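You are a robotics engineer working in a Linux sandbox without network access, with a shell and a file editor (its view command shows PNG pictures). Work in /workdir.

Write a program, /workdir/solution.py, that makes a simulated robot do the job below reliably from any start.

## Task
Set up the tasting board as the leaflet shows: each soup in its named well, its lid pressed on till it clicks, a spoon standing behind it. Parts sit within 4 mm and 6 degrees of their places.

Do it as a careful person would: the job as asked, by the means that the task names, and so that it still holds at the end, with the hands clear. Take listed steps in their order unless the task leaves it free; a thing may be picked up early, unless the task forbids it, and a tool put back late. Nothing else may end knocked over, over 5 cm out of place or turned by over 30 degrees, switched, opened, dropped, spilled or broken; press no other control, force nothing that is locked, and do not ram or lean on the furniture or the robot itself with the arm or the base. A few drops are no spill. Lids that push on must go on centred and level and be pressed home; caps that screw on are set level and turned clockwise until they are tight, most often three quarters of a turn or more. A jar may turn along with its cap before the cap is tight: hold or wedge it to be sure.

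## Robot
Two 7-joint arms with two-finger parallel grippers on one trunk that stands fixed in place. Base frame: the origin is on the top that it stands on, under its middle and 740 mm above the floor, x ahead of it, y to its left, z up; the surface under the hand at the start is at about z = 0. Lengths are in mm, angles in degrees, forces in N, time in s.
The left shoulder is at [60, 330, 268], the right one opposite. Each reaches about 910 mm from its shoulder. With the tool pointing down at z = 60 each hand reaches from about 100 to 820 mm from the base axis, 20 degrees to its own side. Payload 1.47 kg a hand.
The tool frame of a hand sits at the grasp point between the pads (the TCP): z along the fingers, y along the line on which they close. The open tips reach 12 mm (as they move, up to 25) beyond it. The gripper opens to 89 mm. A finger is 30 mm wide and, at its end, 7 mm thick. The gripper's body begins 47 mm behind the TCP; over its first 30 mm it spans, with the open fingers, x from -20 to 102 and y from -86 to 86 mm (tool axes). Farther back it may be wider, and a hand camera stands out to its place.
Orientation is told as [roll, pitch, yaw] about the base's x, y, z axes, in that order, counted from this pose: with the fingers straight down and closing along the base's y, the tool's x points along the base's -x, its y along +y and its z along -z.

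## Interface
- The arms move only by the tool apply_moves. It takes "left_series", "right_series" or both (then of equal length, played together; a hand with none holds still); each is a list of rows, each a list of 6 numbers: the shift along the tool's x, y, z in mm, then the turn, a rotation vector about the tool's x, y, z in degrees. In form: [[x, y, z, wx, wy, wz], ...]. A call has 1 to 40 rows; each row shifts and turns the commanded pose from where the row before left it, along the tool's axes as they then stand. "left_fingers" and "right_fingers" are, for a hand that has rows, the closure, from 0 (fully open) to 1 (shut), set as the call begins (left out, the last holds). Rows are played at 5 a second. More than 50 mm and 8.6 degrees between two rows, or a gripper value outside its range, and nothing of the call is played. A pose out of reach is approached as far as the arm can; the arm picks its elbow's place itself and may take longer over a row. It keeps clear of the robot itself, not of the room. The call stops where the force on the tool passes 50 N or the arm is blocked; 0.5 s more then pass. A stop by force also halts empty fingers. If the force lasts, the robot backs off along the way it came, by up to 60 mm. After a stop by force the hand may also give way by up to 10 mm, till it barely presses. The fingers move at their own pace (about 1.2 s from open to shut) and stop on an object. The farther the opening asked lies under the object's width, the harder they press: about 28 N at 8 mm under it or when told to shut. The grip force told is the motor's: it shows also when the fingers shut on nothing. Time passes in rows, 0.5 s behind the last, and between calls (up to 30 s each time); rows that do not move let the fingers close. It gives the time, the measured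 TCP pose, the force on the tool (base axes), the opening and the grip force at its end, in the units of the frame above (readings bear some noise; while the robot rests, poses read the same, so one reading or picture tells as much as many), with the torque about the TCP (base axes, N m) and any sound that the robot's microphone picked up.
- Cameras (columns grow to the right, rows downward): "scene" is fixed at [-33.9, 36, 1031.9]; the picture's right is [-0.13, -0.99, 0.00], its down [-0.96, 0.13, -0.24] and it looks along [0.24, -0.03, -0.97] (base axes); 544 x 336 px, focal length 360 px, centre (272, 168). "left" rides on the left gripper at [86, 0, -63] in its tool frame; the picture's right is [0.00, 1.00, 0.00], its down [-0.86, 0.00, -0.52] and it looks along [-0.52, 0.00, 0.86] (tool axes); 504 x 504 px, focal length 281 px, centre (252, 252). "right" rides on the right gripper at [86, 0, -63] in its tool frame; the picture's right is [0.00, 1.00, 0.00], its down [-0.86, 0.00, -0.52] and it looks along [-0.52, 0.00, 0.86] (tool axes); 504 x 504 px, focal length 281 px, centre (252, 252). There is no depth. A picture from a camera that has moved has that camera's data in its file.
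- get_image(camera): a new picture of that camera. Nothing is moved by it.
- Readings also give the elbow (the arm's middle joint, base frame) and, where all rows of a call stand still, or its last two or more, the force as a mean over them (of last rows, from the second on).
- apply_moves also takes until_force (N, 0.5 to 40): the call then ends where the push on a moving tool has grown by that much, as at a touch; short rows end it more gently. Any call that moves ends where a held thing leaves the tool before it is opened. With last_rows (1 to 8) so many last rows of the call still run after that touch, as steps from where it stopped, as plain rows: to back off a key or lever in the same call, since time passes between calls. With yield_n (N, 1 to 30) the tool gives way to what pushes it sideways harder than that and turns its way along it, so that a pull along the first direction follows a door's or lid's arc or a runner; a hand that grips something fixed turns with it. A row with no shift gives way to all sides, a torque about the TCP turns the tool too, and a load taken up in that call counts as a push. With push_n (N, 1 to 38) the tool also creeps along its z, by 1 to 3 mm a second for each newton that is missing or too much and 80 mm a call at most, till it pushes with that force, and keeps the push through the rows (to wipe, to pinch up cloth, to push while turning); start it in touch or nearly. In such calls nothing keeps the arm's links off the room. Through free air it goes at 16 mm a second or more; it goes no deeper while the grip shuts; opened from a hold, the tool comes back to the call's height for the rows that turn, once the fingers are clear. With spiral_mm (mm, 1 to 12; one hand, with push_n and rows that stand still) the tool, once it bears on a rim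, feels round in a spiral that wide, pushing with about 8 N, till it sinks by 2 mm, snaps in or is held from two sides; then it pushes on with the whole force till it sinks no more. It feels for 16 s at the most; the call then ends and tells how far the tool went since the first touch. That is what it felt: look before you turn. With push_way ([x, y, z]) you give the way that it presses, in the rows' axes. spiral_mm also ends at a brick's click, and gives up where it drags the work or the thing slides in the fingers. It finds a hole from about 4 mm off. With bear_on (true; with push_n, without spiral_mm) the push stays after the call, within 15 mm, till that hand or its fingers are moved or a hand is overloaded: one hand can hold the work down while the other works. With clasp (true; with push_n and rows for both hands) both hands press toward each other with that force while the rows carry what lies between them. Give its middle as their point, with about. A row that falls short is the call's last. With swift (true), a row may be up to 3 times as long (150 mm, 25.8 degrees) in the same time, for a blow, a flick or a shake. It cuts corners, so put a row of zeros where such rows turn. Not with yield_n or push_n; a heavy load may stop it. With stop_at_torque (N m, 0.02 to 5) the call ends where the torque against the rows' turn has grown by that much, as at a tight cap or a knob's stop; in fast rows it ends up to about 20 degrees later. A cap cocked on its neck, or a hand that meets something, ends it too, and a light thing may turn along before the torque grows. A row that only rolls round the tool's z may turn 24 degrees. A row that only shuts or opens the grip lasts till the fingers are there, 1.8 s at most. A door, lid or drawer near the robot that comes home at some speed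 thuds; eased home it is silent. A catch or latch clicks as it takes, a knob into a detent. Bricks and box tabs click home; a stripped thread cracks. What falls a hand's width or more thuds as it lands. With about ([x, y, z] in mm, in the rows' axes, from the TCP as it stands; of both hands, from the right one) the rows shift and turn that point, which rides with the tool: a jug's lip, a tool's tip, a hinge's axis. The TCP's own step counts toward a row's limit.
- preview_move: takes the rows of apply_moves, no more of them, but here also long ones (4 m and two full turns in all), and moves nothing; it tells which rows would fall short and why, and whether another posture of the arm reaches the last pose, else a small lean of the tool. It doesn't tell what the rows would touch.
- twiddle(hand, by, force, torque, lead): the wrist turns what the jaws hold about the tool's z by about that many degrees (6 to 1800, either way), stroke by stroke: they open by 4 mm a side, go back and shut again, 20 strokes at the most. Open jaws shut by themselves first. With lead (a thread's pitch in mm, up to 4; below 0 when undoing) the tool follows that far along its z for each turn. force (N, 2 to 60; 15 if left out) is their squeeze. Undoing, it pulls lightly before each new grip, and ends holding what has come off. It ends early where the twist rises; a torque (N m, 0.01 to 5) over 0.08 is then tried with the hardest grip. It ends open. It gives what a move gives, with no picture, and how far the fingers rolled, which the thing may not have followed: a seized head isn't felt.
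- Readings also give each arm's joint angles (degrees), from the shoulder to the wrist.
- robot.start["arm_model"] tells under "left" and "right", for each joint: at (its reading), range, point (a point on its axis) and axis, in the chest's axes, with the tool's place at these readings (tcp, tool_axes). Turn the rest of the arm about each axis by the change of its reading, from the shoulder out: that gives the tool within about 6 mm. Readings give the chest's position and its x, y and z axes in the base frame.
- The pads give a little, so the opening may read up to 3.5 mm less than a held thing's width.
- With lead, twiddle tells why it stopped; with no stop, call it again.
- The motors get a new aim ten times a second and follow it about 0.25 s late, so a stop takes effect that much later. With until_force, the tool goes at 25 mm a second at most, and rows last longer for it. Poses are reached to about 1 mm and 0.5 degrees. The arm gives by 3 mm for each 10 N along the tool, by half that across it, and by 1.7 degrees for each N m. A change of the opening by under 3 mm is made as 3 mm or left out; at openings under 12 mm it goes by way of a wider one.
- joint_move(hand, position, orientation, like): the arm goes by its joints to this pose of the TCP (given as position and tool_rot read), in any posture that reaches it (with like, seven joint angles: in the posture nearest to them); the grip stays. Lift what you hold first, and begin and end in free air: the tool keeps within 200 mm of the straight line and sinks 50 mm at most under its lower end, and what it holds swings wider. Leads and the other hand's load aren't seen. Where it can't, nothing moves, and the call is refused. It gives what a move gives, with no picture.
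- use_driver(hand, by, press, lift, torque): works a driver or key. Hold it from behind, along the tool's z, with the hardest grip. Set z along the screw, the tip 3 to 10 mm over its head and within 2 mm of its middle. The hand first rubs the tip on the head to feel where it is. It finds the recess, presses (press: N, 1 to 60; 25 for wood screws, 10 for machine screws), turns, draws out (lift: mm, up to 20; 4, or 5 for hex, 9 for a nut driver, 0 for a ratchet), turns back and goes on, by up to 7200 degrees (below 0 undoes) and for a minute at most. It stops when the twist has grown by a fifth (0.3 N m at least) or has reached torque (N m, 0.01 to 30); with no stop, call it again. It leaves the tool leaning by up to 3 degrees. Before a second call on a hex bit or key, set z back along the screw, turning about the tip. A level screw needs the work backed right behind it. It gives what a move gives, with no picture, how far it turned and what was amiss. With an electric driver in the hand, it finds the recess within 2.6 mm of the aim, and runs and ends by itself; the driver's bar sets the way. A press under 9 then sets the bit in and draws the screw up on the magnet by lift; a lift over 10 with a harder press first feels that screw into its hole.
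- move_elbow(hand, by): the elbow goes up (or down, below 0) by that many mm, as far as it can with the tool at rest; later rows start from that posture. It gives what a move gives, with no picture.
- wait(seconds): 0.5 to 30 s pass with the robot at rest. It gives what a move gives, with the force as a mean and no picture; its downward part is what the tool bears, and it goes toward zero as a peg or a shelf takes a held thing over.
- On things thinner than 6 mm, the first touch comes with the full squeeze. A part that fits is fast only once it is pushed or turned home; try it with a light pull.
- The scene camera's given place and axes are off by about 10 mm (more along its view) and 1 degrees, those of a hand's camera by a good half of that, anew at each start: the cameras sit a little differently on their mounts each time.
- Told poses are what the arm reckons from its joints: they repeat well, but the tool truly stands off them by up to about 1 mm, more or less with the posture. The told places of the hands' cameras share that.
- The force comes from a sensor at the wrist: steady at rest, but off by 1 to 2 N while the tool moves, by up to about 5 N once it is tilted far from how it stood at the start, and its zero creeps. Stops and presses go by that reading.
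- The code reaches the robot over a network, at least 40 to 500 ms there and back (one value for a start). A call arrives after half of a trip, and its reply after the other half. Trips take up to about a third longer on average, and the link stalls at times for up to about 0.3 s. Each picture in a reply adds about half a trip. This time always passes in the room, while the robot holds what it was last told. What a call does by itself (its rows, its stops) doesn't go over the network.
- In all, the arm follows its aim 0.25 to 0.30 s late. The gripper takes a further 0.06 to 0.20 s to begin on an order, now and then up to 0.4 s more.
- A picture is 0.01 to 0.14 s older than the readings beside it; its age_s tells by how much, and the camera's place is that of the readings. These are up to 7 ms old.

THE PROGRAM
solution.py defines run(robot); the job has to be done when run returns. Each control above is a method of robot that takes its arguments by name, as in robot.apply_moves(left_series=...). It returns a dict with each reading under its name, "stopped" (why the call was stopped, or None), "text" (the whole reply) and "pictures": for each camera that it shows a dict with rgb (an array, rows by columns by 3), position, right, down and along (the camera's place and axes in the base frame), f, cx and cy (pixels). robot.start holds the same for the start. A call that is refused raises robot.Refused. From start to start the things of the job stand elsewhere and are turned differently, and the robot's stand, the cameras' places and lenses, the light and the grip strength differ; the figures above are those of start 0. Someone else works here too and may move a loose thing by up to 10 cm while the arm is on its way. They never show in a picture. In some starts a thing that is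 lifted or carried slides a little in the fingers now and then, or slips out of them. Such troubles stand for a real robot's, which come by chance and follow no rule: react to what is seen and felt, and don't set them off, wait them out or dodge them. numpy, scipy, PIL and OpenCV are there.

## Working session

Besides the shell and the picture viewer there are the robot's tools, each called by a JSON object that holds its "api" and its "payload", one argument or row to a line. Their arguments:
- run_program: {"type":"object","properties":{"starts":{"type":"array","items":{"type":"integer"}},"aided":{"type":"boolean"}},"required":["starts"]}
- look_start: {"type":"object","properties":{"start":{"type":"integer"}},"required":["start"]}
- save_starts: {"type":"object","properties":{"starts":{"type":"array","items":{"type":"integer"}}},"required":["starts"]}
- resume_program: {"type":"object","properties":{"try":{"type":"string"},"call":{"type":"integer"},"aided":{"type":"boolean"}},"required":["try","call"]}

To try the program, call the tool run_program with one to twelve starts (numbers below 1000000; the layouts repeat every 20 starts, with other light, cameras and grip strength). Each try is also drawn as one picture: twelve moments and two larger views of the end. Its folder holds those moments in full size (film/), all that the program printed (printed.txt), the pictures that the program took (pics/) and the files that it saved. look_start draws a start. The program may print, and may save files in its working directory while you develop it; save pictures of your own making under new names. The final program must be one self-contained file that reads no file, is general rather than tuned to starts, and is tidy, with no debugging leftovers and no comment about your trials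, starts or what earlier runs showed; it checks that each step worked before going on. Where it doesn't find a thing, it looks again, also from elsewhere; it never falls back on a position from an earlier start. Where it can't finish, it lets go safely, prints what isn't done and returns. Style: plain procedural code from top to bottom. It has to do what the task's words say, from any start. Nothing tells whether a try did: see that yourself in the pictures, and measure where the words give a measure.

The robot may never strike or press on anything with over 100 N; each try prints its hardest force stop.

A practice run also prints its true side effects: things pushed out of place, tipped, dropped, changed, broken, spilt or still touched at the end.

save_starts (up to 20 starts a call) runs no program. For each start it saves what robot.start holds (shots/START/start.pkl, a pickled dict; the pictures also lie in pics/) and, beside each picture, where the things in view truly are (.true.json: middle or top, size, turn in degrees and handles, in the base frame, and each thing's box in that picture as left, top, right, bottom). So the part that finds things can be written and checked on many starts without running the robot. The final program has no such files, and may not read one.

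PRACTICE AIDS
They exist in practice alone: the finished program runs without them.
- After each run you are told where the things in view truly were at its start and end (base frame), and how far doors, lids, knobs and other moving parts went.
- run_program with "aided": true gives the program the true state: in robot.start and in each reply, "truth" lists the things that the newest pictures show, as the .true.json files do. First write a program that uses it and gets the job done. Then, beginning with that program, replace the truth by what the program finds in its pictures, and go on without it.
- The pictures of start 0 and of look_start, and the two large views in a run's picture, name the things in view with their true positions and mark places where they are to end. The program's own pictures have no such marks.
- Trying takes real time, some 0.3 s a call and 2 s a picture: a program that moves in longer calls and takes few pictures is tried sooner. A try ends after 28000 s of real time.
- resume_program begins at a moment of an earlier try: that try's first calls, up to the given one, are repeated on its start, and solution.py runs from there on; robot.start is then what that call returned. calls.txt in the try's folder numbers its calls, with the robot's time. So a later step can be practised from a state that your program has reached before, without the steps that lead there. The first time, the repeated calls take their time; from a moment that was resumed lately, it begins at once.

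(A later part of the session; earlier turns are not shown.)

```bash
cd /workdir; ls runs/004_start0 runs/004_start0/*/ | head -100; cut -c1-900 runs/004_start0/printed.txt | sed -n 2,80p; cat runs/004_start0/calls.txt | head -8 | cut -c1-300
```

```text
runs/004_start0:
calls.txt
cup1.pkl
cup1.png
cup2.pkl
cup2.png
cup3.pkl
cup3.png
e0.pkl
e0.png
film
film.png
hole1.pkl
hole1.png
leaf1.pkl
leaf1.png
leaf2.pkl
leaf2.png
leaf3.pkl
leaf3.png
leaf4.pkl
leaf4.png
lid1.pkl
lid1.png
lid2.pkl
lid2.png
pics
printed.txt
solution.py
spoon1.pkl
spoon1.png
spoon2.pkl
spoon2.png
spoon3.pkl
spoon3.png
spoon4.pkl
spoon4.png
well1.pkl
well1.png

runs/004_start0/film/:
00_0s.png
01_6s.png
02_13s.png
03_13s.png
04_18s.png
05_24s.png
06_30s.png
07_36s.png
08_41s.png
09_41s.png
10_47s.png
11_47s.png

runs/004_start0/pics/:
000_left.json
000_left.png
000_right.json
000_right.png
000_scene.json
000_scene.png
002_left.json
002_left.png
004_right.json
004_right.png
007_right.json
007_right.png
009_right.json
009_right.png
011_right.json
011_right.png
015_right.json
015_right.png
017_right.json
017_right.png
021_right.json
021_right.png
023_right.json
023_right.png
027_right.json
027_right.png
029_right.json
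029_right.png
032_right.json
032_right.png
037_right.json
037_right.png
039_left.json
039_left.png
042_left.json
042_left.png
045_left.json
045_left.png
left [400 250 300] -> [399.7, 250.1, 300.3] [-0.1, 0.0, 0.0] F [0.1, -0.1, -0.1] w 88.7 0.0 t 1.8 None [] ["left joints allow a turn about the tool's z of: [80.0, -360.0]"]
t: 1.8
left_position: [399.7, 250.1, 300.3]
left_tool_rot: [-0.1, 0.0, 0.0]
left_ft_force: [0.1, -0.1, -0.1]
left_wrist_torque: [0.02, 0.02, 0.01]
left_gripper_width: 88.7
left_gripper_force: 0.0
left_joint angles: [29.5, -26.1, -13.3, 129.4, -5.9, 76.2, -161.0]
left_elbow: [-6.9, 382.0, 554.0]
right_position: [391.5, -246.9, 325.6]
right_tool_rot: [0.0, 0.0, 0.0]
right_ft_force: [0.1, 0.1, 0.0]
right_wrist_torque: [-0.01, 0.01, 0.0]
right_gripper_width: 88.7
right_gripper_force: 0.1
right_joint angles: [74.5, -40.8, -42.4, 124.8, -26.2, 88.0, -139.2]
right_elbow: [51.1, -495.8, 515.1]
left joints allow a turn about the tool's z of: [80.0, -360.0]
chest position: [0.1, 0.2, 267.9]
chest axes: [[1.0, 0.0001, 0.0], [-0.0001, 1.0, 0.0], [0.0, 0.0, 1.0]]
dict_keys(['stopped', 'text', 't', 'left_position', 'left_tool_rot', 'left_ft_force', 'left_wrist_torque', 'left_gripper_width', 'left_gripper_force', 'left_joint angles', 'left_elbow', 'right_position', 'right_tool_rot', 'right_ft_force', 'right_wrist_torque', 'right_gripper_width', 'right_gripper_force', 'right_joint angles', 'right_elbow', "left joints allow a turn about the tool's z of", 'chest position', 'chest axes', 'truth', 'pictures'])
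taken
dict_keys(['stopped', 'text', 'taken', 'truth', 'pictures'])
right [400 -60 260] -> [400.1, -60.0, 260.2] [0.0, -10.1, 0.0] F [0.1, -0.1, 0.1] w 0.0 22.5 t 4.7 None [] ["right joints allow a turn about the tool's z of: [310.0, -80.0]"]
right [430 -90 170] -> [430.7, -91.1, 170.5] [-0.2, -19.9, -0.1] F [0.3, -0.5, 0.5] w 0.0 23.1 t 6.4 None [] ["right joints allow a turn about the tool's z of: [300.0, -80.0]"]
right [430  10 170] -> [428.6, 11.5, 169.9] [0.1, -20.0, 0.3] F [-0.1, -0.1, 0.6] w 0.0 23.1 t 8.1 None [] ["right joints allow a turn about the tool's z of: [290.0, -50.0]"]
right [430 100 170] -> [430.5, 98.7, 170.7] [0.2, -19.9, -0.2] F [0.0, -0.3, 0.4] w 0.0 23.1 t 9.8 None [] ["right joints allow a turn about the tool's z of: [330.0, -60.0]"]
right [350 -60 200] -> [349.8, -58.7, 199.7] [-0.1, -0.2, 0.0] F [0.2, 0.0, 0.1] w 88.7 0.0 t 12.7 None [] ["right joints allow a turn about the tool's z of: [310.0, -80.0]"]
right [358 -45  60] -> [358.4, -44.8, 60.7] [-0.1, 0.1, 0.0] F [-0.4, -0.1, 0.0] w 88.7 0.1 t 14.2 None [] ["right joints allow a turn about the tool's z of: [350.0, -30.0]"]
right [314 -45  50] -> [313.8, -45.3, 49.5] [0.0, -0.1, 0.1] F [-0.2, -0.1, 0.0] w 88.7 0.0 t 15.7 None [] ["right joints allow a turn about the tool's z of: [350.0, -40.0]"]
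right [314 -45 150] -> [313.1, -44.8, 148.9] [0.0, 0.0, 0.0] F [-0.1, -0.4, 0.1] w 88.7 0.1 t 18.2 None [] ["right joints allow a turn about the tool's z of: [300.0, -90.0]"]
right [ 263 -228  150] -> [263.4, -227.5, 150.3] [0.2, 0.0, 0.1] F [0.0, -0.2, 0.5] w 88.7 0.1 t 20.1 None [] ["right joints allow a turn about the tool's z of: [360.0, -80.0]"]
right [ 263 -228   60] -> [262.2, -228.7, 59.8] [0.0, 0.2, 0.0] F [0.0, -0.2, 0.2] w 88.7 0.0 t 21.8 None [] ["right joints allow a turn about the tool's z of: [350.0, -70.0]"]
right [ 263 -228  150] -> [263.3, -227.5, 150.8] [0.1, -0.1, -0.3] F [-0.1, -0.1, 0.1] w 88.7 0.1 t 23.5 None [] ["right joints allow a turn about the tool's z of: [360.0, -90.0]"]
right [ 398 -312  150] -> [398.3, -312.9, 149.7] [0.1, 0.1, 0.2] F [-0.1, 0.5, 0.2] w 88.7 0.1 t 25.1 None [] ["right joints allow a turn about the tool's z of: [350.0, -50.0]"]
right [ 340 -312   80] -> [340.6, -311.8, 79.8] [-0.5, 0.1, -0.2] F [0.0, -0.2, 0.4] w 88.7 0.1 t 27.5 None [] ["right joints allow a turn about the tool's z of: [360.0, -40.0]"]
right [ 360 -312   80] -> [360.1, -311.3, 80.7] [0.6, -30.2, -0.1] F [0.1, -0.5, 0.7] w 88.7 0.0 t 29.6 None [] ["right joints allow a turn about the tool's z of: [300.0, -170.0]"]
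right [ 360 -312  200] -> [359.7, -311.8, 199.8] [-0.2, 0.0, 0.0] F [-0.6, 0.1, -0.2] w 88.7 0.0 t 31.8 None [] ["right joints allow a turn about the tool's z of: [360.0, -60.0]"]
right [ 398 -312  200] -> [397.8, -312.5, 199.8] [0.0, -0.3, -89.9] F [0.1, -0.4, 0.4] w 88.7 0.0 t 35.9 None [] ["right joints allow a turn about the tool's z of: [320.0, -140.0]"]
right [ 398 -312  130] -> [397.9, -312.0, 130.4] [0.0, 0.2, -90.5] F [0.0, -0.4, 0.4] w 88.7 0.1 t 37.1 None [] ["right joints allow a turn about the tool's z of: [270.0, -130.0]"]
left [446 288 120] -> [446.1, 287.4, 120.0] [0.0, 0.0, 0.0] F [-0.3, -0.2, 0.1] w 88.7 0.1 t 39.9 None [] ["left joints allow a turn about the tool's z of: [0.0, -350.0]"]
left [446 288  70] -> [446.1, 288.8, 70.2] [0.0, 0.1, 0.0] F [-0.4, -0.2, 0.1] w 88.7 0.0 t 41.4 None [] ["left joints allow a turn about the tool's z of: [0.0, -350.0]"]
left [370 288  70] -> [370.0, 288.1, 69.7] [0.0, 0.0, 0.0] F [0.0, -0.2, 0.0] w 88.7 0.1 t 43.6 None [] ["left joints allow a turn about the tool's z of: [10.0, -360.0]"]
left [390 288  40] -> [372.9, 288.4, 68.3] [0.0, -1.5, -0.2] F [-0.1, -0.1, -0.3] w 88.7 0.1 t 45.8 stopped in row 2 (left hand): the arm was blocked; the commanded pose is now the measured one [] ["left joints allow a turn about the tool's z of: [50.0, -350.0]", 'the left forearm leant on something, up to 21 N', 'stops so far: 1', 'stopped in row 2 (left hand): the arm was blocked; the commanded pose is now the measured one']
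left [390 288 200] -> [373.5, 288.4, 72.8] [0.2, -1.7, -0.4] F [-0.3, 0.0, -0.3] w 88.7 0.1 t 47.1 stopped in row 2 (left hand): the arm was blocked (forearm on something outside); the commanded pose is now the measured one [] ["left joints allow a turn about the tool's z of: [50.0, -350.0]", 'the left forearm leant on something, up to 28 N', 'stops so far: 2', 'stopped in row 2 (left hand): the arm was blocked (forearm on something outside); the commanded pose is now the measured one']
{'stopped': None, 'text': "left hand would fall short: row 1, 2, 3 (row 1: the arm would meet the robot's body; short by 62.0 mm and 0.0 degrees; no clear posture reaches the last pose from here; it does with the tool turned by [0.0, 15.0, 0.0] degrees about the base axes)", 'left hand would fall short': "row 1, 2, 3 (row 1: the arm would meet the robot's body; short by 62.0 mm and 0.0 degrees; no clear posture reaches the last pose from here; it does with the tool turned by [0.0, 15.0, 0.0] degrees about the base axes)", 'truth': [{'name': 'tomato soup sample', 'centre': [446.0, 288.0, 23.0], 'size': [51.0, 51.0, 45.0], 'yaw': 51.0, 'tilt': 0, 'foot_top_z': [0.0, 45.0]}, {'name': 'split pea soup sample', 'centre': [230.0, 331.0, 23.0], 'size': [51.0, 51.0, 45.0], 'yaw': 7.0, 'tilt': 0, 'foot_top_z': [0.0, 45.0]}, {'name': 'corn soup sample', 'centre': [131.0, 73.0, 23.0], 'size': [51.0,
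1 1.8 s apply_moves
2 2.1 s get_image
3 4.7 s apply_moves
4 4.9 s get_image
5 6.4 s apply_moves
6 6.7 s get_image
7 8.1 s apply_moves
8 8.3 s get_image
```

View /workdir/runs/004_start0/film.png

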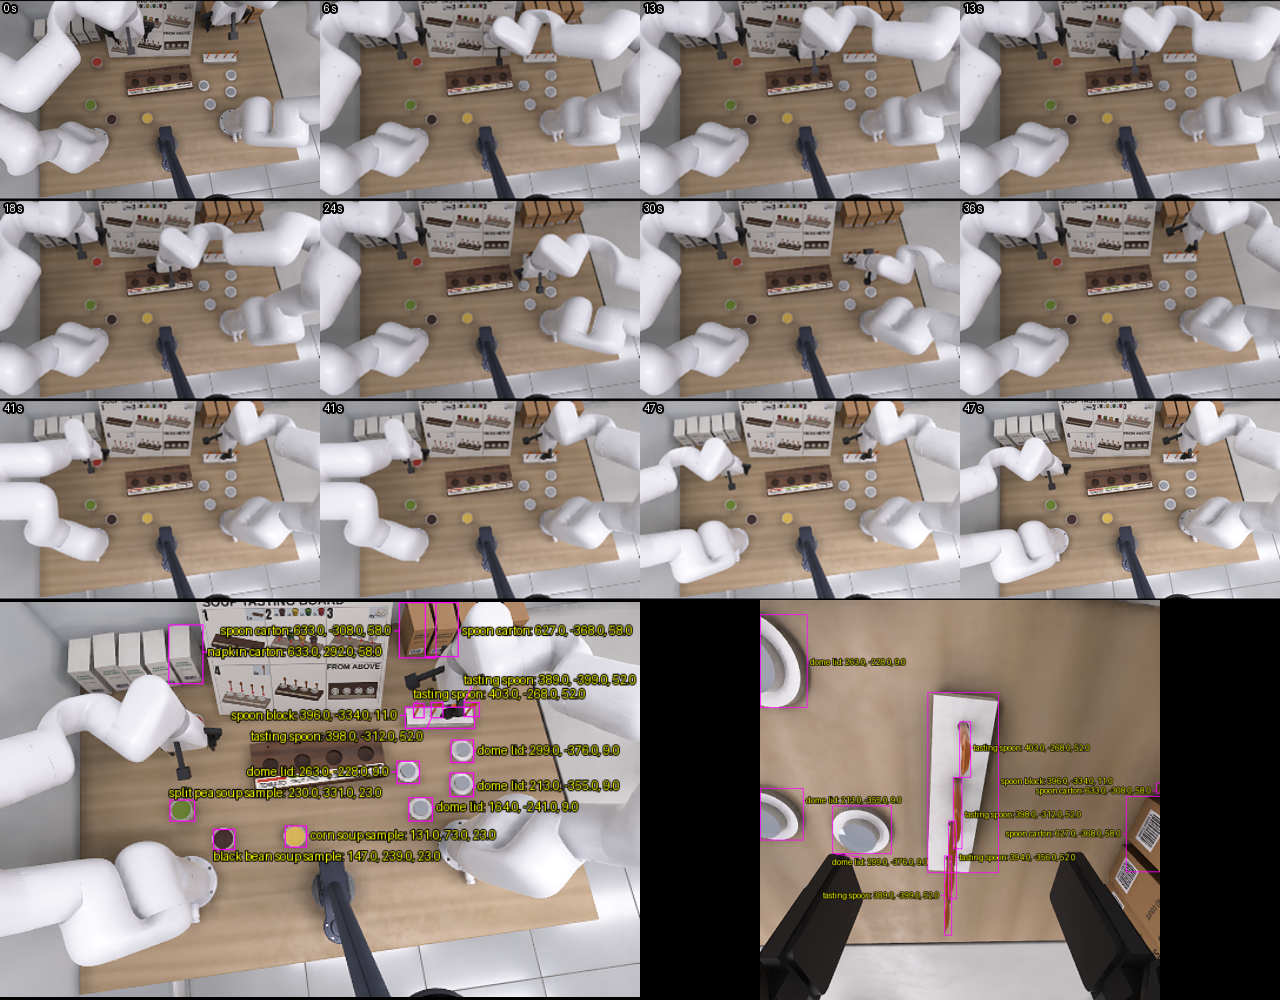

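```bash
cd /workdir; cat > tmp/grid.py <<'E'
import sys,cv2,numpy as np
# grid.py out cols scale files...
out,cols,sc=sys.argv[1],int(sys.argv[2]),float(sys.argv[3])
ims=[]
for f in sys.argv[4:]:
    im=cv2.imread(f); im=cv2.resize(im,None,fx=sc,fy=sc,interpolation=cv2.INTER_CUBIC if sc>1 else cv2.INTER_AREA)
    cv2.putText(im,f.split('/')[-1],(4,14),0,0.45,(0,255,255),1); ims.append(im)
H=max(i.shape[0] for i in ims);W=max(i.shape[1] for i in ims)
ims=[cv2.copyMakeBorder(i,0,H-i.shape[0],0,W-i.shape[1],0) for i in ims]
while len(ims)%cols: ims.append(ims[0]*0)
cv2.imwrite(out,np.vstack([np.hstack(ims[r:r+cols]) for r in range(0,len(ims),cols)]))
E
R=runs/004_start0; python3 tmp/grid.py tmp/a.png 2 1.5 $R/leaf?.png; python3 tmp/grid.py tmp/b.png 4 1 $R/{hole1,well1,lid1,lid2,spoon1,spoon2,spoon3,spoon4,cup1,cup2,cup3,e0}.png;  python3 -c "
import pickle
for n in ('cup1','cup2','cup3'):
    r=pickle.load(open('$R/'+n+'.pkl','rb'))['r'];print(r['left_elbow'],r['left_joint angles'])"
```

```text
[84.3, 338.8, 564.8] [28.2, -6.3, -21.9, 142.9, -3.4, 43.0, -171.1]
[118.2, 321.0, 560.0] [28.2, 1.4, -22.1, 145.2, 1.0, 33.6, -174.6]
[68.1, 482.0, 524.1] [73.8, -32.4, -72.9, 157.5, -49.0, 42.8, -137.2]
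```

View /workdir/tmp/a.png

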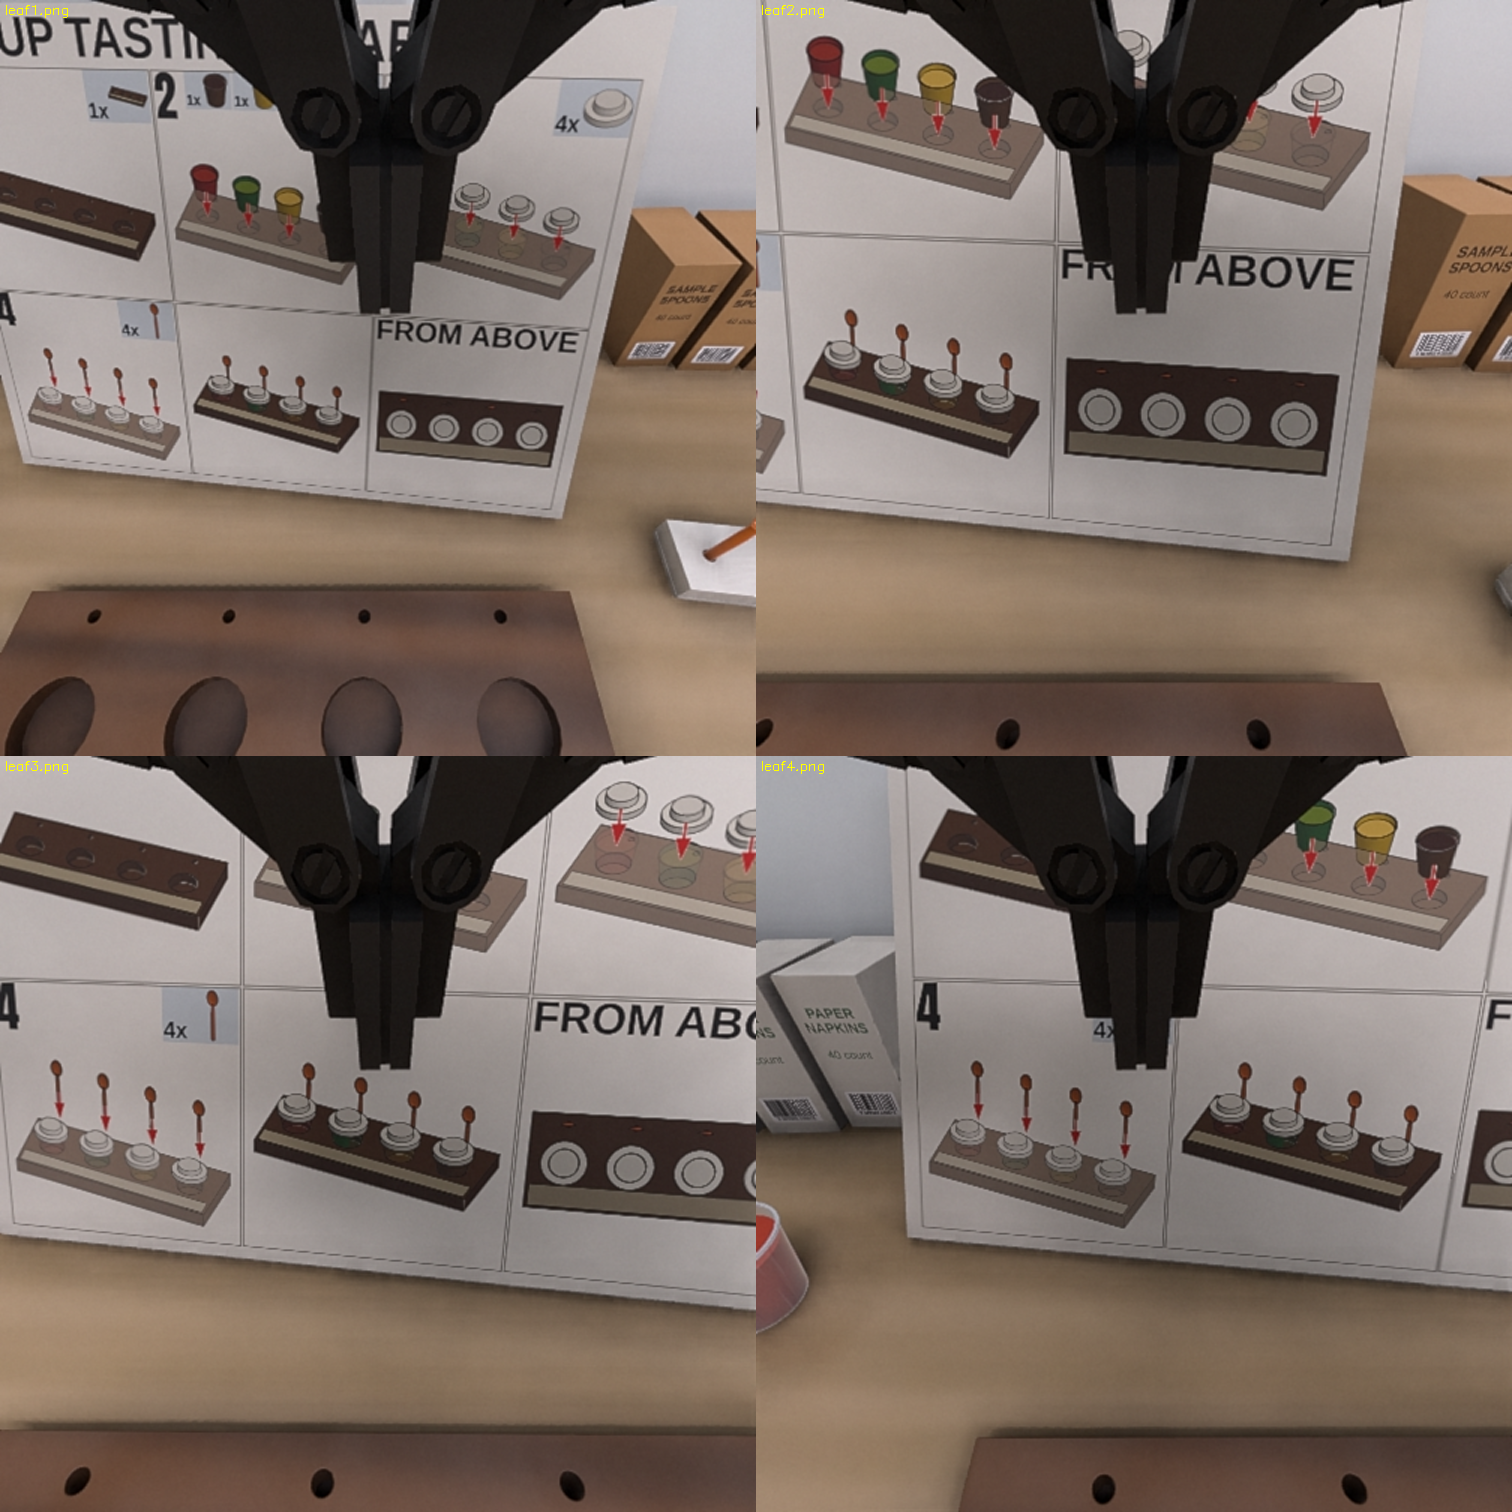

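View /workdir/tmp/b.png

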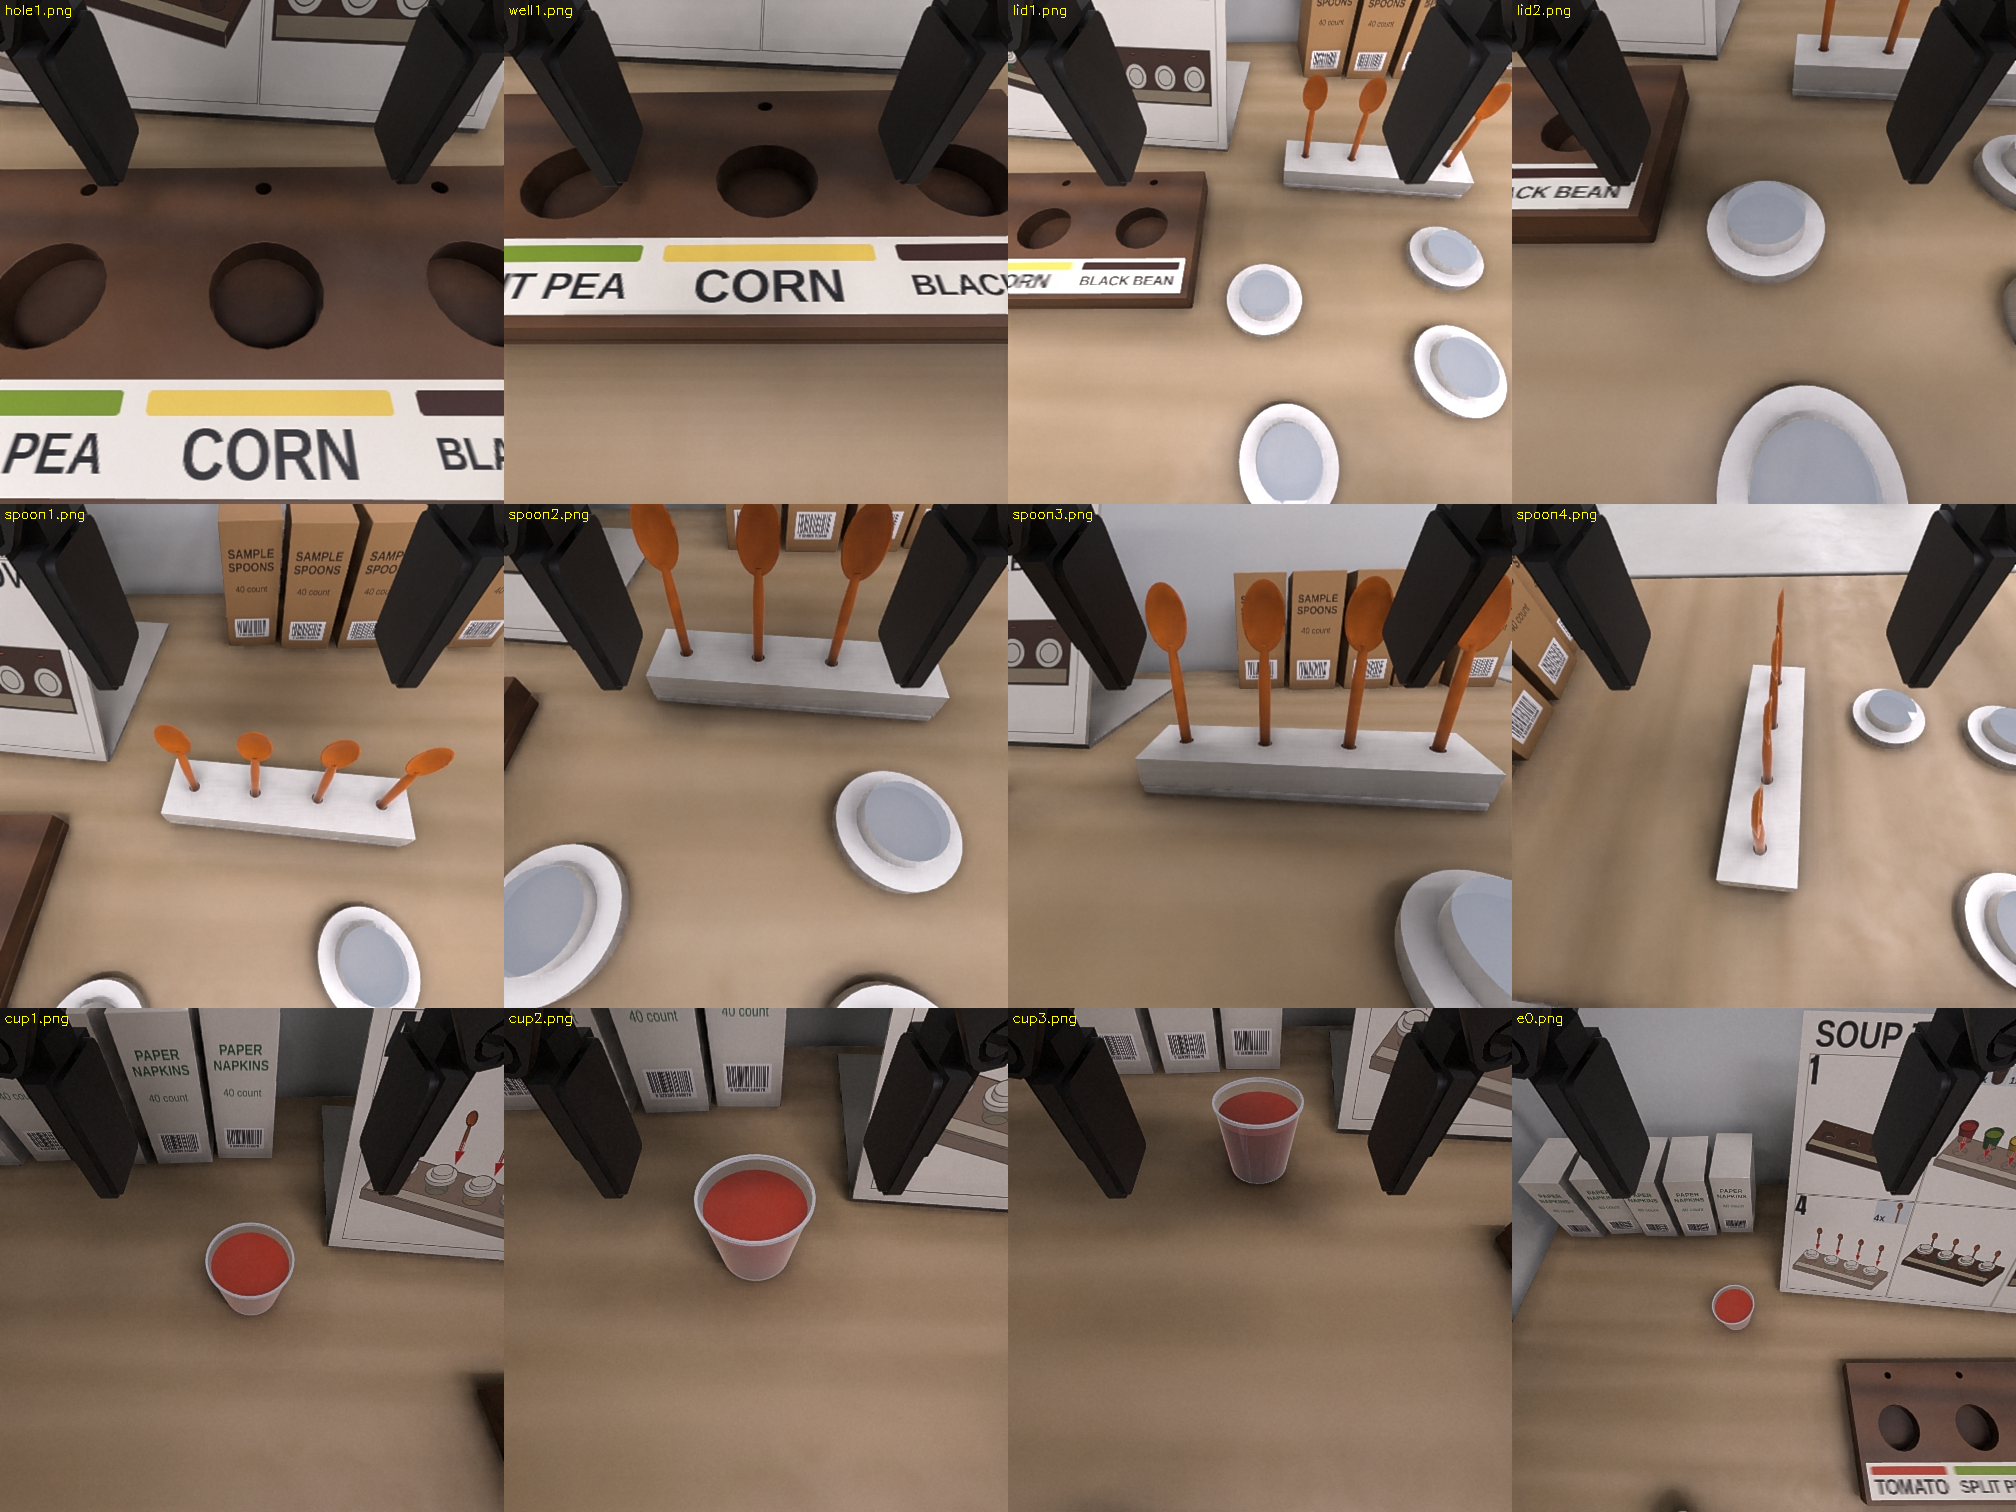

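```bash
cd /workdir; cat > tmp/lib0.py <<'E'
import numpy as np, pickle, cv2
from scipy.spatial.transform import Rotation as Rot
R0=np.diag([-1.,1,-1])
S={}
CMD={}
def rot(r): return Rot.from_euler('xyz',r,degrees=True).as_matrix()@R0
def pose(h): return np.array(S['r'][h+'_position']),rot(S['r'][h+'_tool_rot'])
def rows(p,R,p1,R1,step=40,astep=7):
    rv=Rot.from_matrix(R.T@R1).as_rotvec()
    n=int(max(1,np.ceil(np.linalg.norm(p1-p)/step),np.ceil(np.degrees(np.linalg.norm(rv))/astep)))
    out=[];Rc=R
    for i in range(n):
        out.append([*(Rc.T@(p1-p)/n),*np.degrees(rv/n)]);Rc=Rc@Rot.from_rotvec(rv/n).as_matrix()
    return [[float(v) for v in r] for r in out]
def show(h,tag=''):
    r=S['r']
    print(h,tag,'->',r[h+'_position'],r[h+'_tool_rot'],'F',r[h+'_ft_force'],'w',r[h+'_gripper_width'],r[h+'_gripper_force'],'q',[round(a) for a in r[h+'_joint angles']],'t',r['t'],[l for l in r['text'].split('\n') if not l.startswith(('left_','right_','chest','t:','left joints','right joints','stops so'))])
def go(h,p1,r=(0,0,0),f=None,step=40,still=0,quiet=False,**kw):
    robot=S['robot']
    p,R=CMD.get(h) or pose(h)
    rr=rows(p,R,np.array(p1,float),rot(r),step)+[[0.]*6]*still
    CMD[h]=(np.array(p1,float),rot(r))
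    for i in range(0,len(rr),40):
        a={h+'_series':rr[i:i+40]}
        if f is not None:a[h+'_fingers']=f
        S['r']=robot.apply_moves(**a,**kw)
        if S['r']['stopped'] or 'push_n' in kw:
            CMD.pop(h);break
    if not quiet: show(h,str(np.round(p1,1).tolist()))
    return S['r']
def wait(h,s=0.5):
    S['r']=S['robot'].wait(seconds=s); show(h,'wait')
def snap(c,name):
    r=S['robot'].get_image(camera=c)
    p=r['pictures'][c]
    pickle.dump({'pic':p,'r':{k:v for k,v in S['r'].items() if k!='pictures'},'truth':r.get('truth')},open(f'{name}.pkl','wb'))
    cv2.imwrite(f'{name}.png',p['rgb'][::-1,::-1,::-1] if c!='scene' else p['rgb'][:,:,::-1])
    return r
E
cat tmp/lib0.py > solution.py; cat >> solution.py <<'E'
def run(robot):
    S['robot']=robot;S['r']=robot.start
    b=[t for t in robot.start['truth'] if t['name']=='tasting board'][0]['centre']
    bx,by=b[:2]
    go('right',[380,-330,300],(0,0,-60)); wait('right'); wait('right')
    for h,s in (('left',1),('right',-1)):
        k=0
        for dx,dy,z,r in [(0,0,260,(0,0,0)),(20,60,180,(0,0,20)),(-20,-60,150,(0,0,60)),(-10,-40,160,(0,0,90)),(-30,0,170,(0,0,130)),(-80,0,200,(0,0,180)),(-20,-40,90,(0,0,90)),(20,60,90,(0,0,30)),(30,-60,90,(0,0,0)),(-40,0,120,(0,-20,0)),(0,0,120,(15,0,10))]:
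            if h=='right': r=(-r[0],r[1],-r[2])
            go(h,[bx+dx,by+s*dy,z],r,still=2 if k%2 else 0)
            wait(h)
            snap(h,f'c{h[0]}{k:02d}');k+=1
        p=CMD[h][0]
        for d in (0.3,0.3,0.3,-0.3,-0.3,-0.3):
            p=p+[d,d,d];go(h,p,r)
        for f in (0.2,0.4,0.6,0.8,0.9,0.93,0.96,1,0):
            go(h,p,r,f=f,still=3)
            snap(h,f'f{h[0]}{int(f*100):03d}')
        go(h,[380,s*330,300],(0,0,s*60))
E
```

```text
(no output)
```

{"api": "run_program", "payload": {
  "starts": [1],
  "aided": true
}}

```text
start 1: the program ran to its end; ended at 170 s after 119 calls; force stops 0; side effects: none; picture: runs/005_start1/film.png
truly, at the start (base frame, mm): tomato soup sample middle [275.0, 66.0, 23.0], turned -79.0 degrees; split pea soup sample middle [253.0, 165.0, 23.0], turned 76.0 degrees; corn soup sample middle [534.0, 266.0, 23.0], turned -172.0 degrees; black bean soup sample middle [389.0, 441.0, 23.0], turned 91.0 degrees; tasting spoon middle [483.0, -247.0, 52.0], turned -89.0 degrees; tasting spoon middle [484.0, -291.0, 52.0], turned -89.0 degrees; tasting spoon middle [485.0, -335.0, 52.0], turned -89.0 degrees; tasting spoon middle [485.0, -379.0, 52.0], turned -89.0 degrees; dome lid middle [191.0, -149.0, 9.0], turned 54.0 degrees; dome lid middle [242.0, -271.0, 9.0], turned 144.0 degrees; dome lid middle [359.0, -233.0, 9.0], turned -65.0 degrees; dome lid middle [387.0, -367.0, 9.0], turned 106.0 degrees; spoon block middle [484.0, -313.0, 11.0], turned -89.0 degrees; leaflet middle [637.0, -26.0, 133.0], turned -91.0 degrees; tasting board middle [419.0, -8.0, 12.0], turned -90.0 degrees; napkin carton middle [733.0, 292.0, 58.0], turned -92.0 degrees
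truly, at the end (base frame, mm): tomato soup sample middle [275.0, 66.0, 23.0], turned -79.0 degrees; split pea soup sample middle [253.0, 165.0, 23.0], turned 76.0 degrees; corn soup sample middle [534.0, 266.0, 23.0], turned -172.0 degrees; black bean soup sample middle [389.0, 441.0, 23.0], turned 91.0 degrees; tasting spoon middle [483.0, -247.0, 52.0], turned -89.0 degrees; tasting spoon middle [484.0, -291.0, 52.0], turned -89.0 degrees; tasting spoon middle [485.0, -335.0, 52.0], turned -89.0 degrees; tasting spoon middle [485.0, -379.0, 52.0], turned -89.0 degrees; dome lid middle [191.0, -149.0, 9.0], turned 54.0 degrees; dome lid middle [242.0, -271.0, 9.0], turned 144.0 degrees; dome lid middle [359.0, -233.0, 9.0], turned -65.0 degrees; dome lid middle [387.0, -367.0, 9.0], turned 106.0 degrees; spoon block middle [484.0, -313.0, 11.0], turned -89.0 degrees; napkin carton middle [727.0, 352.0, 58.0], turned -88.0 degrees; spoon carton middle [727.0, -368.0, 58.0], turned -91.0 degrees; spoon carton middle [733.0, -308.0, 58.0], turned -88.0 degrees
41, 110, 7, 64, -131] t 134.3 []
right wait -> [418.9, -8.3, 120.5] [-15.0, 0.0, -10.2] F [0.4, 0.3, -0.6] w 88.8 0.1 q [82, 24, -41, 110, 7, 64, -131] t 135.7 []
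right [419.3, -7.7, 120.3] -> [418.9, -8.3, 120.5] [-15.0, 0.0, -10.2] F [0.1, 0.2, -0.3] w 88.8 0.1 q [82, 24, -41, 110, 7, 64, -131] t 137.3 []
right [419.6, -7.4, 120.6] -> [419.8, -8.0, 120.6] [-15.0, 0.0, -10.2] F [0.0, 0.2, -0.2] w 88.8 0.0 q [82, 24, -41, 110, 7, 64, -131] t 138.4 []
right [419.9, -7.1, 120.9] -> [419.9, -8.0, 121.6] [-15.0, -0.1, -10.3] F [0.0, 0.3, -0.4] w 88.8 0.0 q [82, 24, -41, 110, 7, 64, -131] t 139.5 []
right [419.6, -7.4, 120.6] -> [419.9, -8.0, 121.5] [-15.1, 0.0, -10.3] F [0.1, 0.1, -0.4] w 88.8 0.1 q [82, 24, -41, 110, 7, 64, -131] t 140.5 []
right [419.3, -7.7, 120.3] -> [419.0, -8.4, 120.2] [-15.1, 0.0, -10.2] F [0.2, 0.1, -0.4] w 88.8 0.0 q [82, 24, -41, 110, 7, 64, -131] t 141.6 []
right [419.0, -8.0, 120.0] -> [419.1, -8.4, 120.3] [-15.1, 0.0, -10.3] F [0.3, 0.3, -0.4] w 88.8 0.1 q [82, 24, -41, 110, 7, 64, -131] t 142.7 []
right [419.0, -8.0, 120.0] -> [419.1, -8.4, 120.3] [-15.0, 0.0, -10.3] F [0.2, 0.0, -0.2] w 70.8 0.1 q [82, 24, -41, 110, 7, 64, -131] t 144.8 []
right [419.0, -8.0, 120.0] -> [419.1, -8.4, 120.3] [-15.0, 0.0, -10.3] F [0.3, 0.2, -0.2] w 52.8 0.1 q [82, 24, -41, 110, 7, 64, -131] t 147.5 []
right [419.0, -8.0, 120.0] -> [419.1, -8.4, 120.3] [-15.0, 0.0, -10.3] F [0.2, 0.2, -0.3] w 36.0 0.0 q [82, 24, -41, 110, 7, 64, -131] t 150.1 []
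right [419.0, -8.0, 120.0] -> [419.1, -8.4, 120.2] [-15.0, 0.0, -10.3] F [0.3, 0.1, -0.4] w 18.0 0.1 q [82, 24, -41, 110, 7, 64, -131] t 152.8 []
right [419.0, -8.0, 120.0] -> [419.1, -8.4, 120.2] [-15.0, -0.1, -10.3] F [0.4, 0.3, -0.3] w 8.0 0.1 q [82, 24, -41, 110, 7, 64, -131] t 155.2 []
right [419.0, -8.0, 120.0] -> [419.1, -8.4, 120.2] [-15.0, 0.0, -10.3] F [0.3, 0.1, -0.4] w 8.0 0.0 q [82, 24, -41, 110, 7, 64, -131] t 157.4 []
right [419.0, -8.0, 120.0] -> [419.1, -8.4, 120.2] [-15.0, -0.1, -10.3] F [0.2, 0.1, -0.2] w 4.0 0.1 q [82, 24, -41, 110, 7, 64, -131] t 160.3 []
right [419.0, -8.0, 120.0] -> [419.1, -8.4, 120.2] [-15.0, -0.1, -10.3] F [0.3, 0.2, -0.4] w 0.0 22.5 q [82, 24, -41, 110, 7, 64, -131] t 162.7 []
right [419.0, -8.0, 120.0] -> [419.1, -8.4, 120.1] [-15.0, -0.1, -10.3] F [0.4, 0.0, -0.1] w 88.8 0.0 q [82, 24, -41, 110, 7, 64, -131] t 166.1 []
right [380, -330, 300] -> [379.1, -330.7, 300.2] [0.1, 0.0, -60.1] F [-0.2, 0.0, -0.1] w 88.8 0.0 q [58, -46, -41, 132, -28, 86, -91] t 169.5 []
```

```bash
cd /workdir; R=runs/005_start1; sed -n 1,32p $R/printed.txt | sed 's/F \[[^]]*\] w [0-9.]* [0-9.]*//' | cut -c1-170; python3 tmp/grid.py tmp/a.png 6 0.6 $R/cl??.png $R/fl100.png $R/cr??.png $R/fr080.png
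```

```text
right [380, -330, 300] -> [379.3, -330.4, 300.0] [-0.1, -0.1, -59.9]  q [54, -43, -38, 132, -25, 85, -94] t 2.6 []
right wait -> [379.2, -330.4, 299.9] [-0.1, -0.1, -59.9]  q [54, -43, -38, 132, -25, 85, -94] t 4.0 []
right wait -> [379.2, -330.4, 299.9] [-0.1, -0.1, -59.9]  q [54, -43, -38, 132, -25, 85, -94] t 5.3 []
left [419.0, -8.0, 260.0] -> [419.3, -7.1, 260.4] [-0.1, 0.0, 0.1]  q [47, 3, -4, 108, 0, 69, -137] t 8.2 []
left wait -> [419.2, -7.2, 260.4] [0.0, 0.0, 0.1]  q [47, 3, -4, 108, 0, 69, -137] t 9.7 []
left [439.0, 52.0, 180.0] -> [439.3, 51.6, 180.7] [0.2, 0.1, 19.9]  q [43, 3, -7, 121, 0, 56, -124] t 12.9 []
left wait -> [439.3, 51.8, 180.7] [0.2, 0.1, 19.9]  q [43, 3, -7, 121, 0, 56, -124] t 14.3 []
left [399.0, -68.0, 150.0] -> [399.1, -68.3, 150.8] [0.1, -0.1, 60.2]  q [52, 15, -2, 112, 1, 54, -71] t 17.0 []
left wait -> [398.7, -68.3, 150.6] [0.1, 0.0, 60.1]  q [52, 15, -2, 112, 1, 54, -71] t 18.4 []
left [409.0, -48.0, 160.0] -> [408.1, -48.4, 160.1] [0.1, 0.1, 89.8]  q [52, 12, -6, 113, 2, 54, -44] t 21.2 []
left wait -> [408.1, -48.4, 160.1] [0.1, 0.1, 89.8]  q [52, 12, -6, 113, 2, 54, -44] t 22.6 []
left [389.0, -8.0, 170.0] -> [388.8, -7.5, 170.4] [0.0, 0.1, 130.2]  q [54, 4, -8, 122, 1, 54, -4] t 25.2 []
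left wait -> [388.6, -7.9, 170.3] [0.0, 0.1, 130.0]  q [54, 4, -8, 122, 1, 54, -5] t 26.5 []
left [339.0, -8.0, 200.0] -> [339.1, -8.2, 200.6] [0.1, 0.1, 179.7]  q [55, -4, -4, 126, 0, 58, 50] t 30.1 []
left wait -> [339.1, -8.2, 200.6] [0.1, 0.1, 179.7]  q [55, -4, -4, 126, 0, 58, 50] t 31.4 []
left [399.0, -48.0, 90.0] -> [398.8, -48.5, 90.1] [0.0, -0.2, 90.0]  q [53, 18, -5, 118, 2, 44, -43] t 35.5 []
left wait -> [398.9, -48.4, 90.5] [0.0, -0.1, 90.2]  q [53, 18, -5, 118, 2, 44, -43] t 37.0 []
left [439.0, 52.0, 90.0] -> [439.1, 51.8, 90.0] [-0.3, 0.0, 30.0]  q [36, 12, 0, 128, 0, 41, -114] t 40.7 []
left wait -> [439.1, 51.8, 90.0] [-0.3, 0.0, 30.0]  q [36, 12, 0, 128, 0, 41, -114] t 42.1 []
left [449.0, -68.0, 90.0] -> [448.8, -68.5, 90.6] [0.2, 0.1, 0.0]  q [42, 26, 4, 106, -2, 48, -133] t 44.5 []
left wait -> [448.5, -68.0, 90.5] [0.1, 0.1, 0.1]  q [42, 26, 4, 106, -2, 48, -132] t 45.9 []
left [379.0, -8.0, 120.0] -> [378.8, -8.0, 119.7] [-0.3, -20.0, 0.0]  q [51, 2, -1, 138, -31, 30, -104] t 48.4 []
left wait -> [379.0, -8.2, 119.7] [-0.2, -20.0, -0.1]  q [51, 2, -1, 138, -31, 30, -104] t 49.7 []
left [419.0, -8.0, 120.0] -> [419.2, -8.4, 120.7] [14.7, 0.1, 10.0]  q [47, 21, 0, 107, -9, 65, -119] t 51.9 []
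left wait -> [419.2, -8.1, 120.6] [14.7, 0.0, 10.0]  q [47, 21, 0, 107, -9, 65, -119] t 53.4 []
left [419.3, -7.7, 120.3] -> [419.2, -8.1, 120.6] [14.7, 0.0, 10.0]  q [47, 21, 0, 107, -9, 65, -119] t 55.0 []
left [419.6, -7.4, 120.6] -> [419.2, -8.1, 120.6] [14.7, 0.0, 10.0]  q [47, 21, 0, 107, -9, 65, -119] t 56.1 []
left [419.9, -7.1, 120.9] -> [420.0, -6.9, 121.6] [14.7, 0.0, 10.0]  q [47, 20, 0, 107, -9, 65, -119] t 57.2 []
left [419.6, -7.4, 120.6] -> [419.9, -7.0, 121.5] [14.7, 0.0, 10.0]  q [47, 20, 0, 107, -9, 65, -119] t 58.3 []
left [419.3, -7.7, 120.3] -> [419.0, -8.2, 120.2] [14.7, 0.0, 10.0]  q [47, 21, 0, 107, -9, 65, -119] t 59.4 []
left [419.0, -8.0, 120.0] -> [419.2, -8.0, 120.3] [14.7, 0.0, 10.0]  q [47, 21, 0, 107, -9, 65, -119] t 60.5 []
left [419.0, -8.0, 120.0] -> [419.3, -7.8, 120.4] [14.9, 0.0, 10.0]  q [47, 21, 0, 107, -9, 65, -119] t 62.6 []
```

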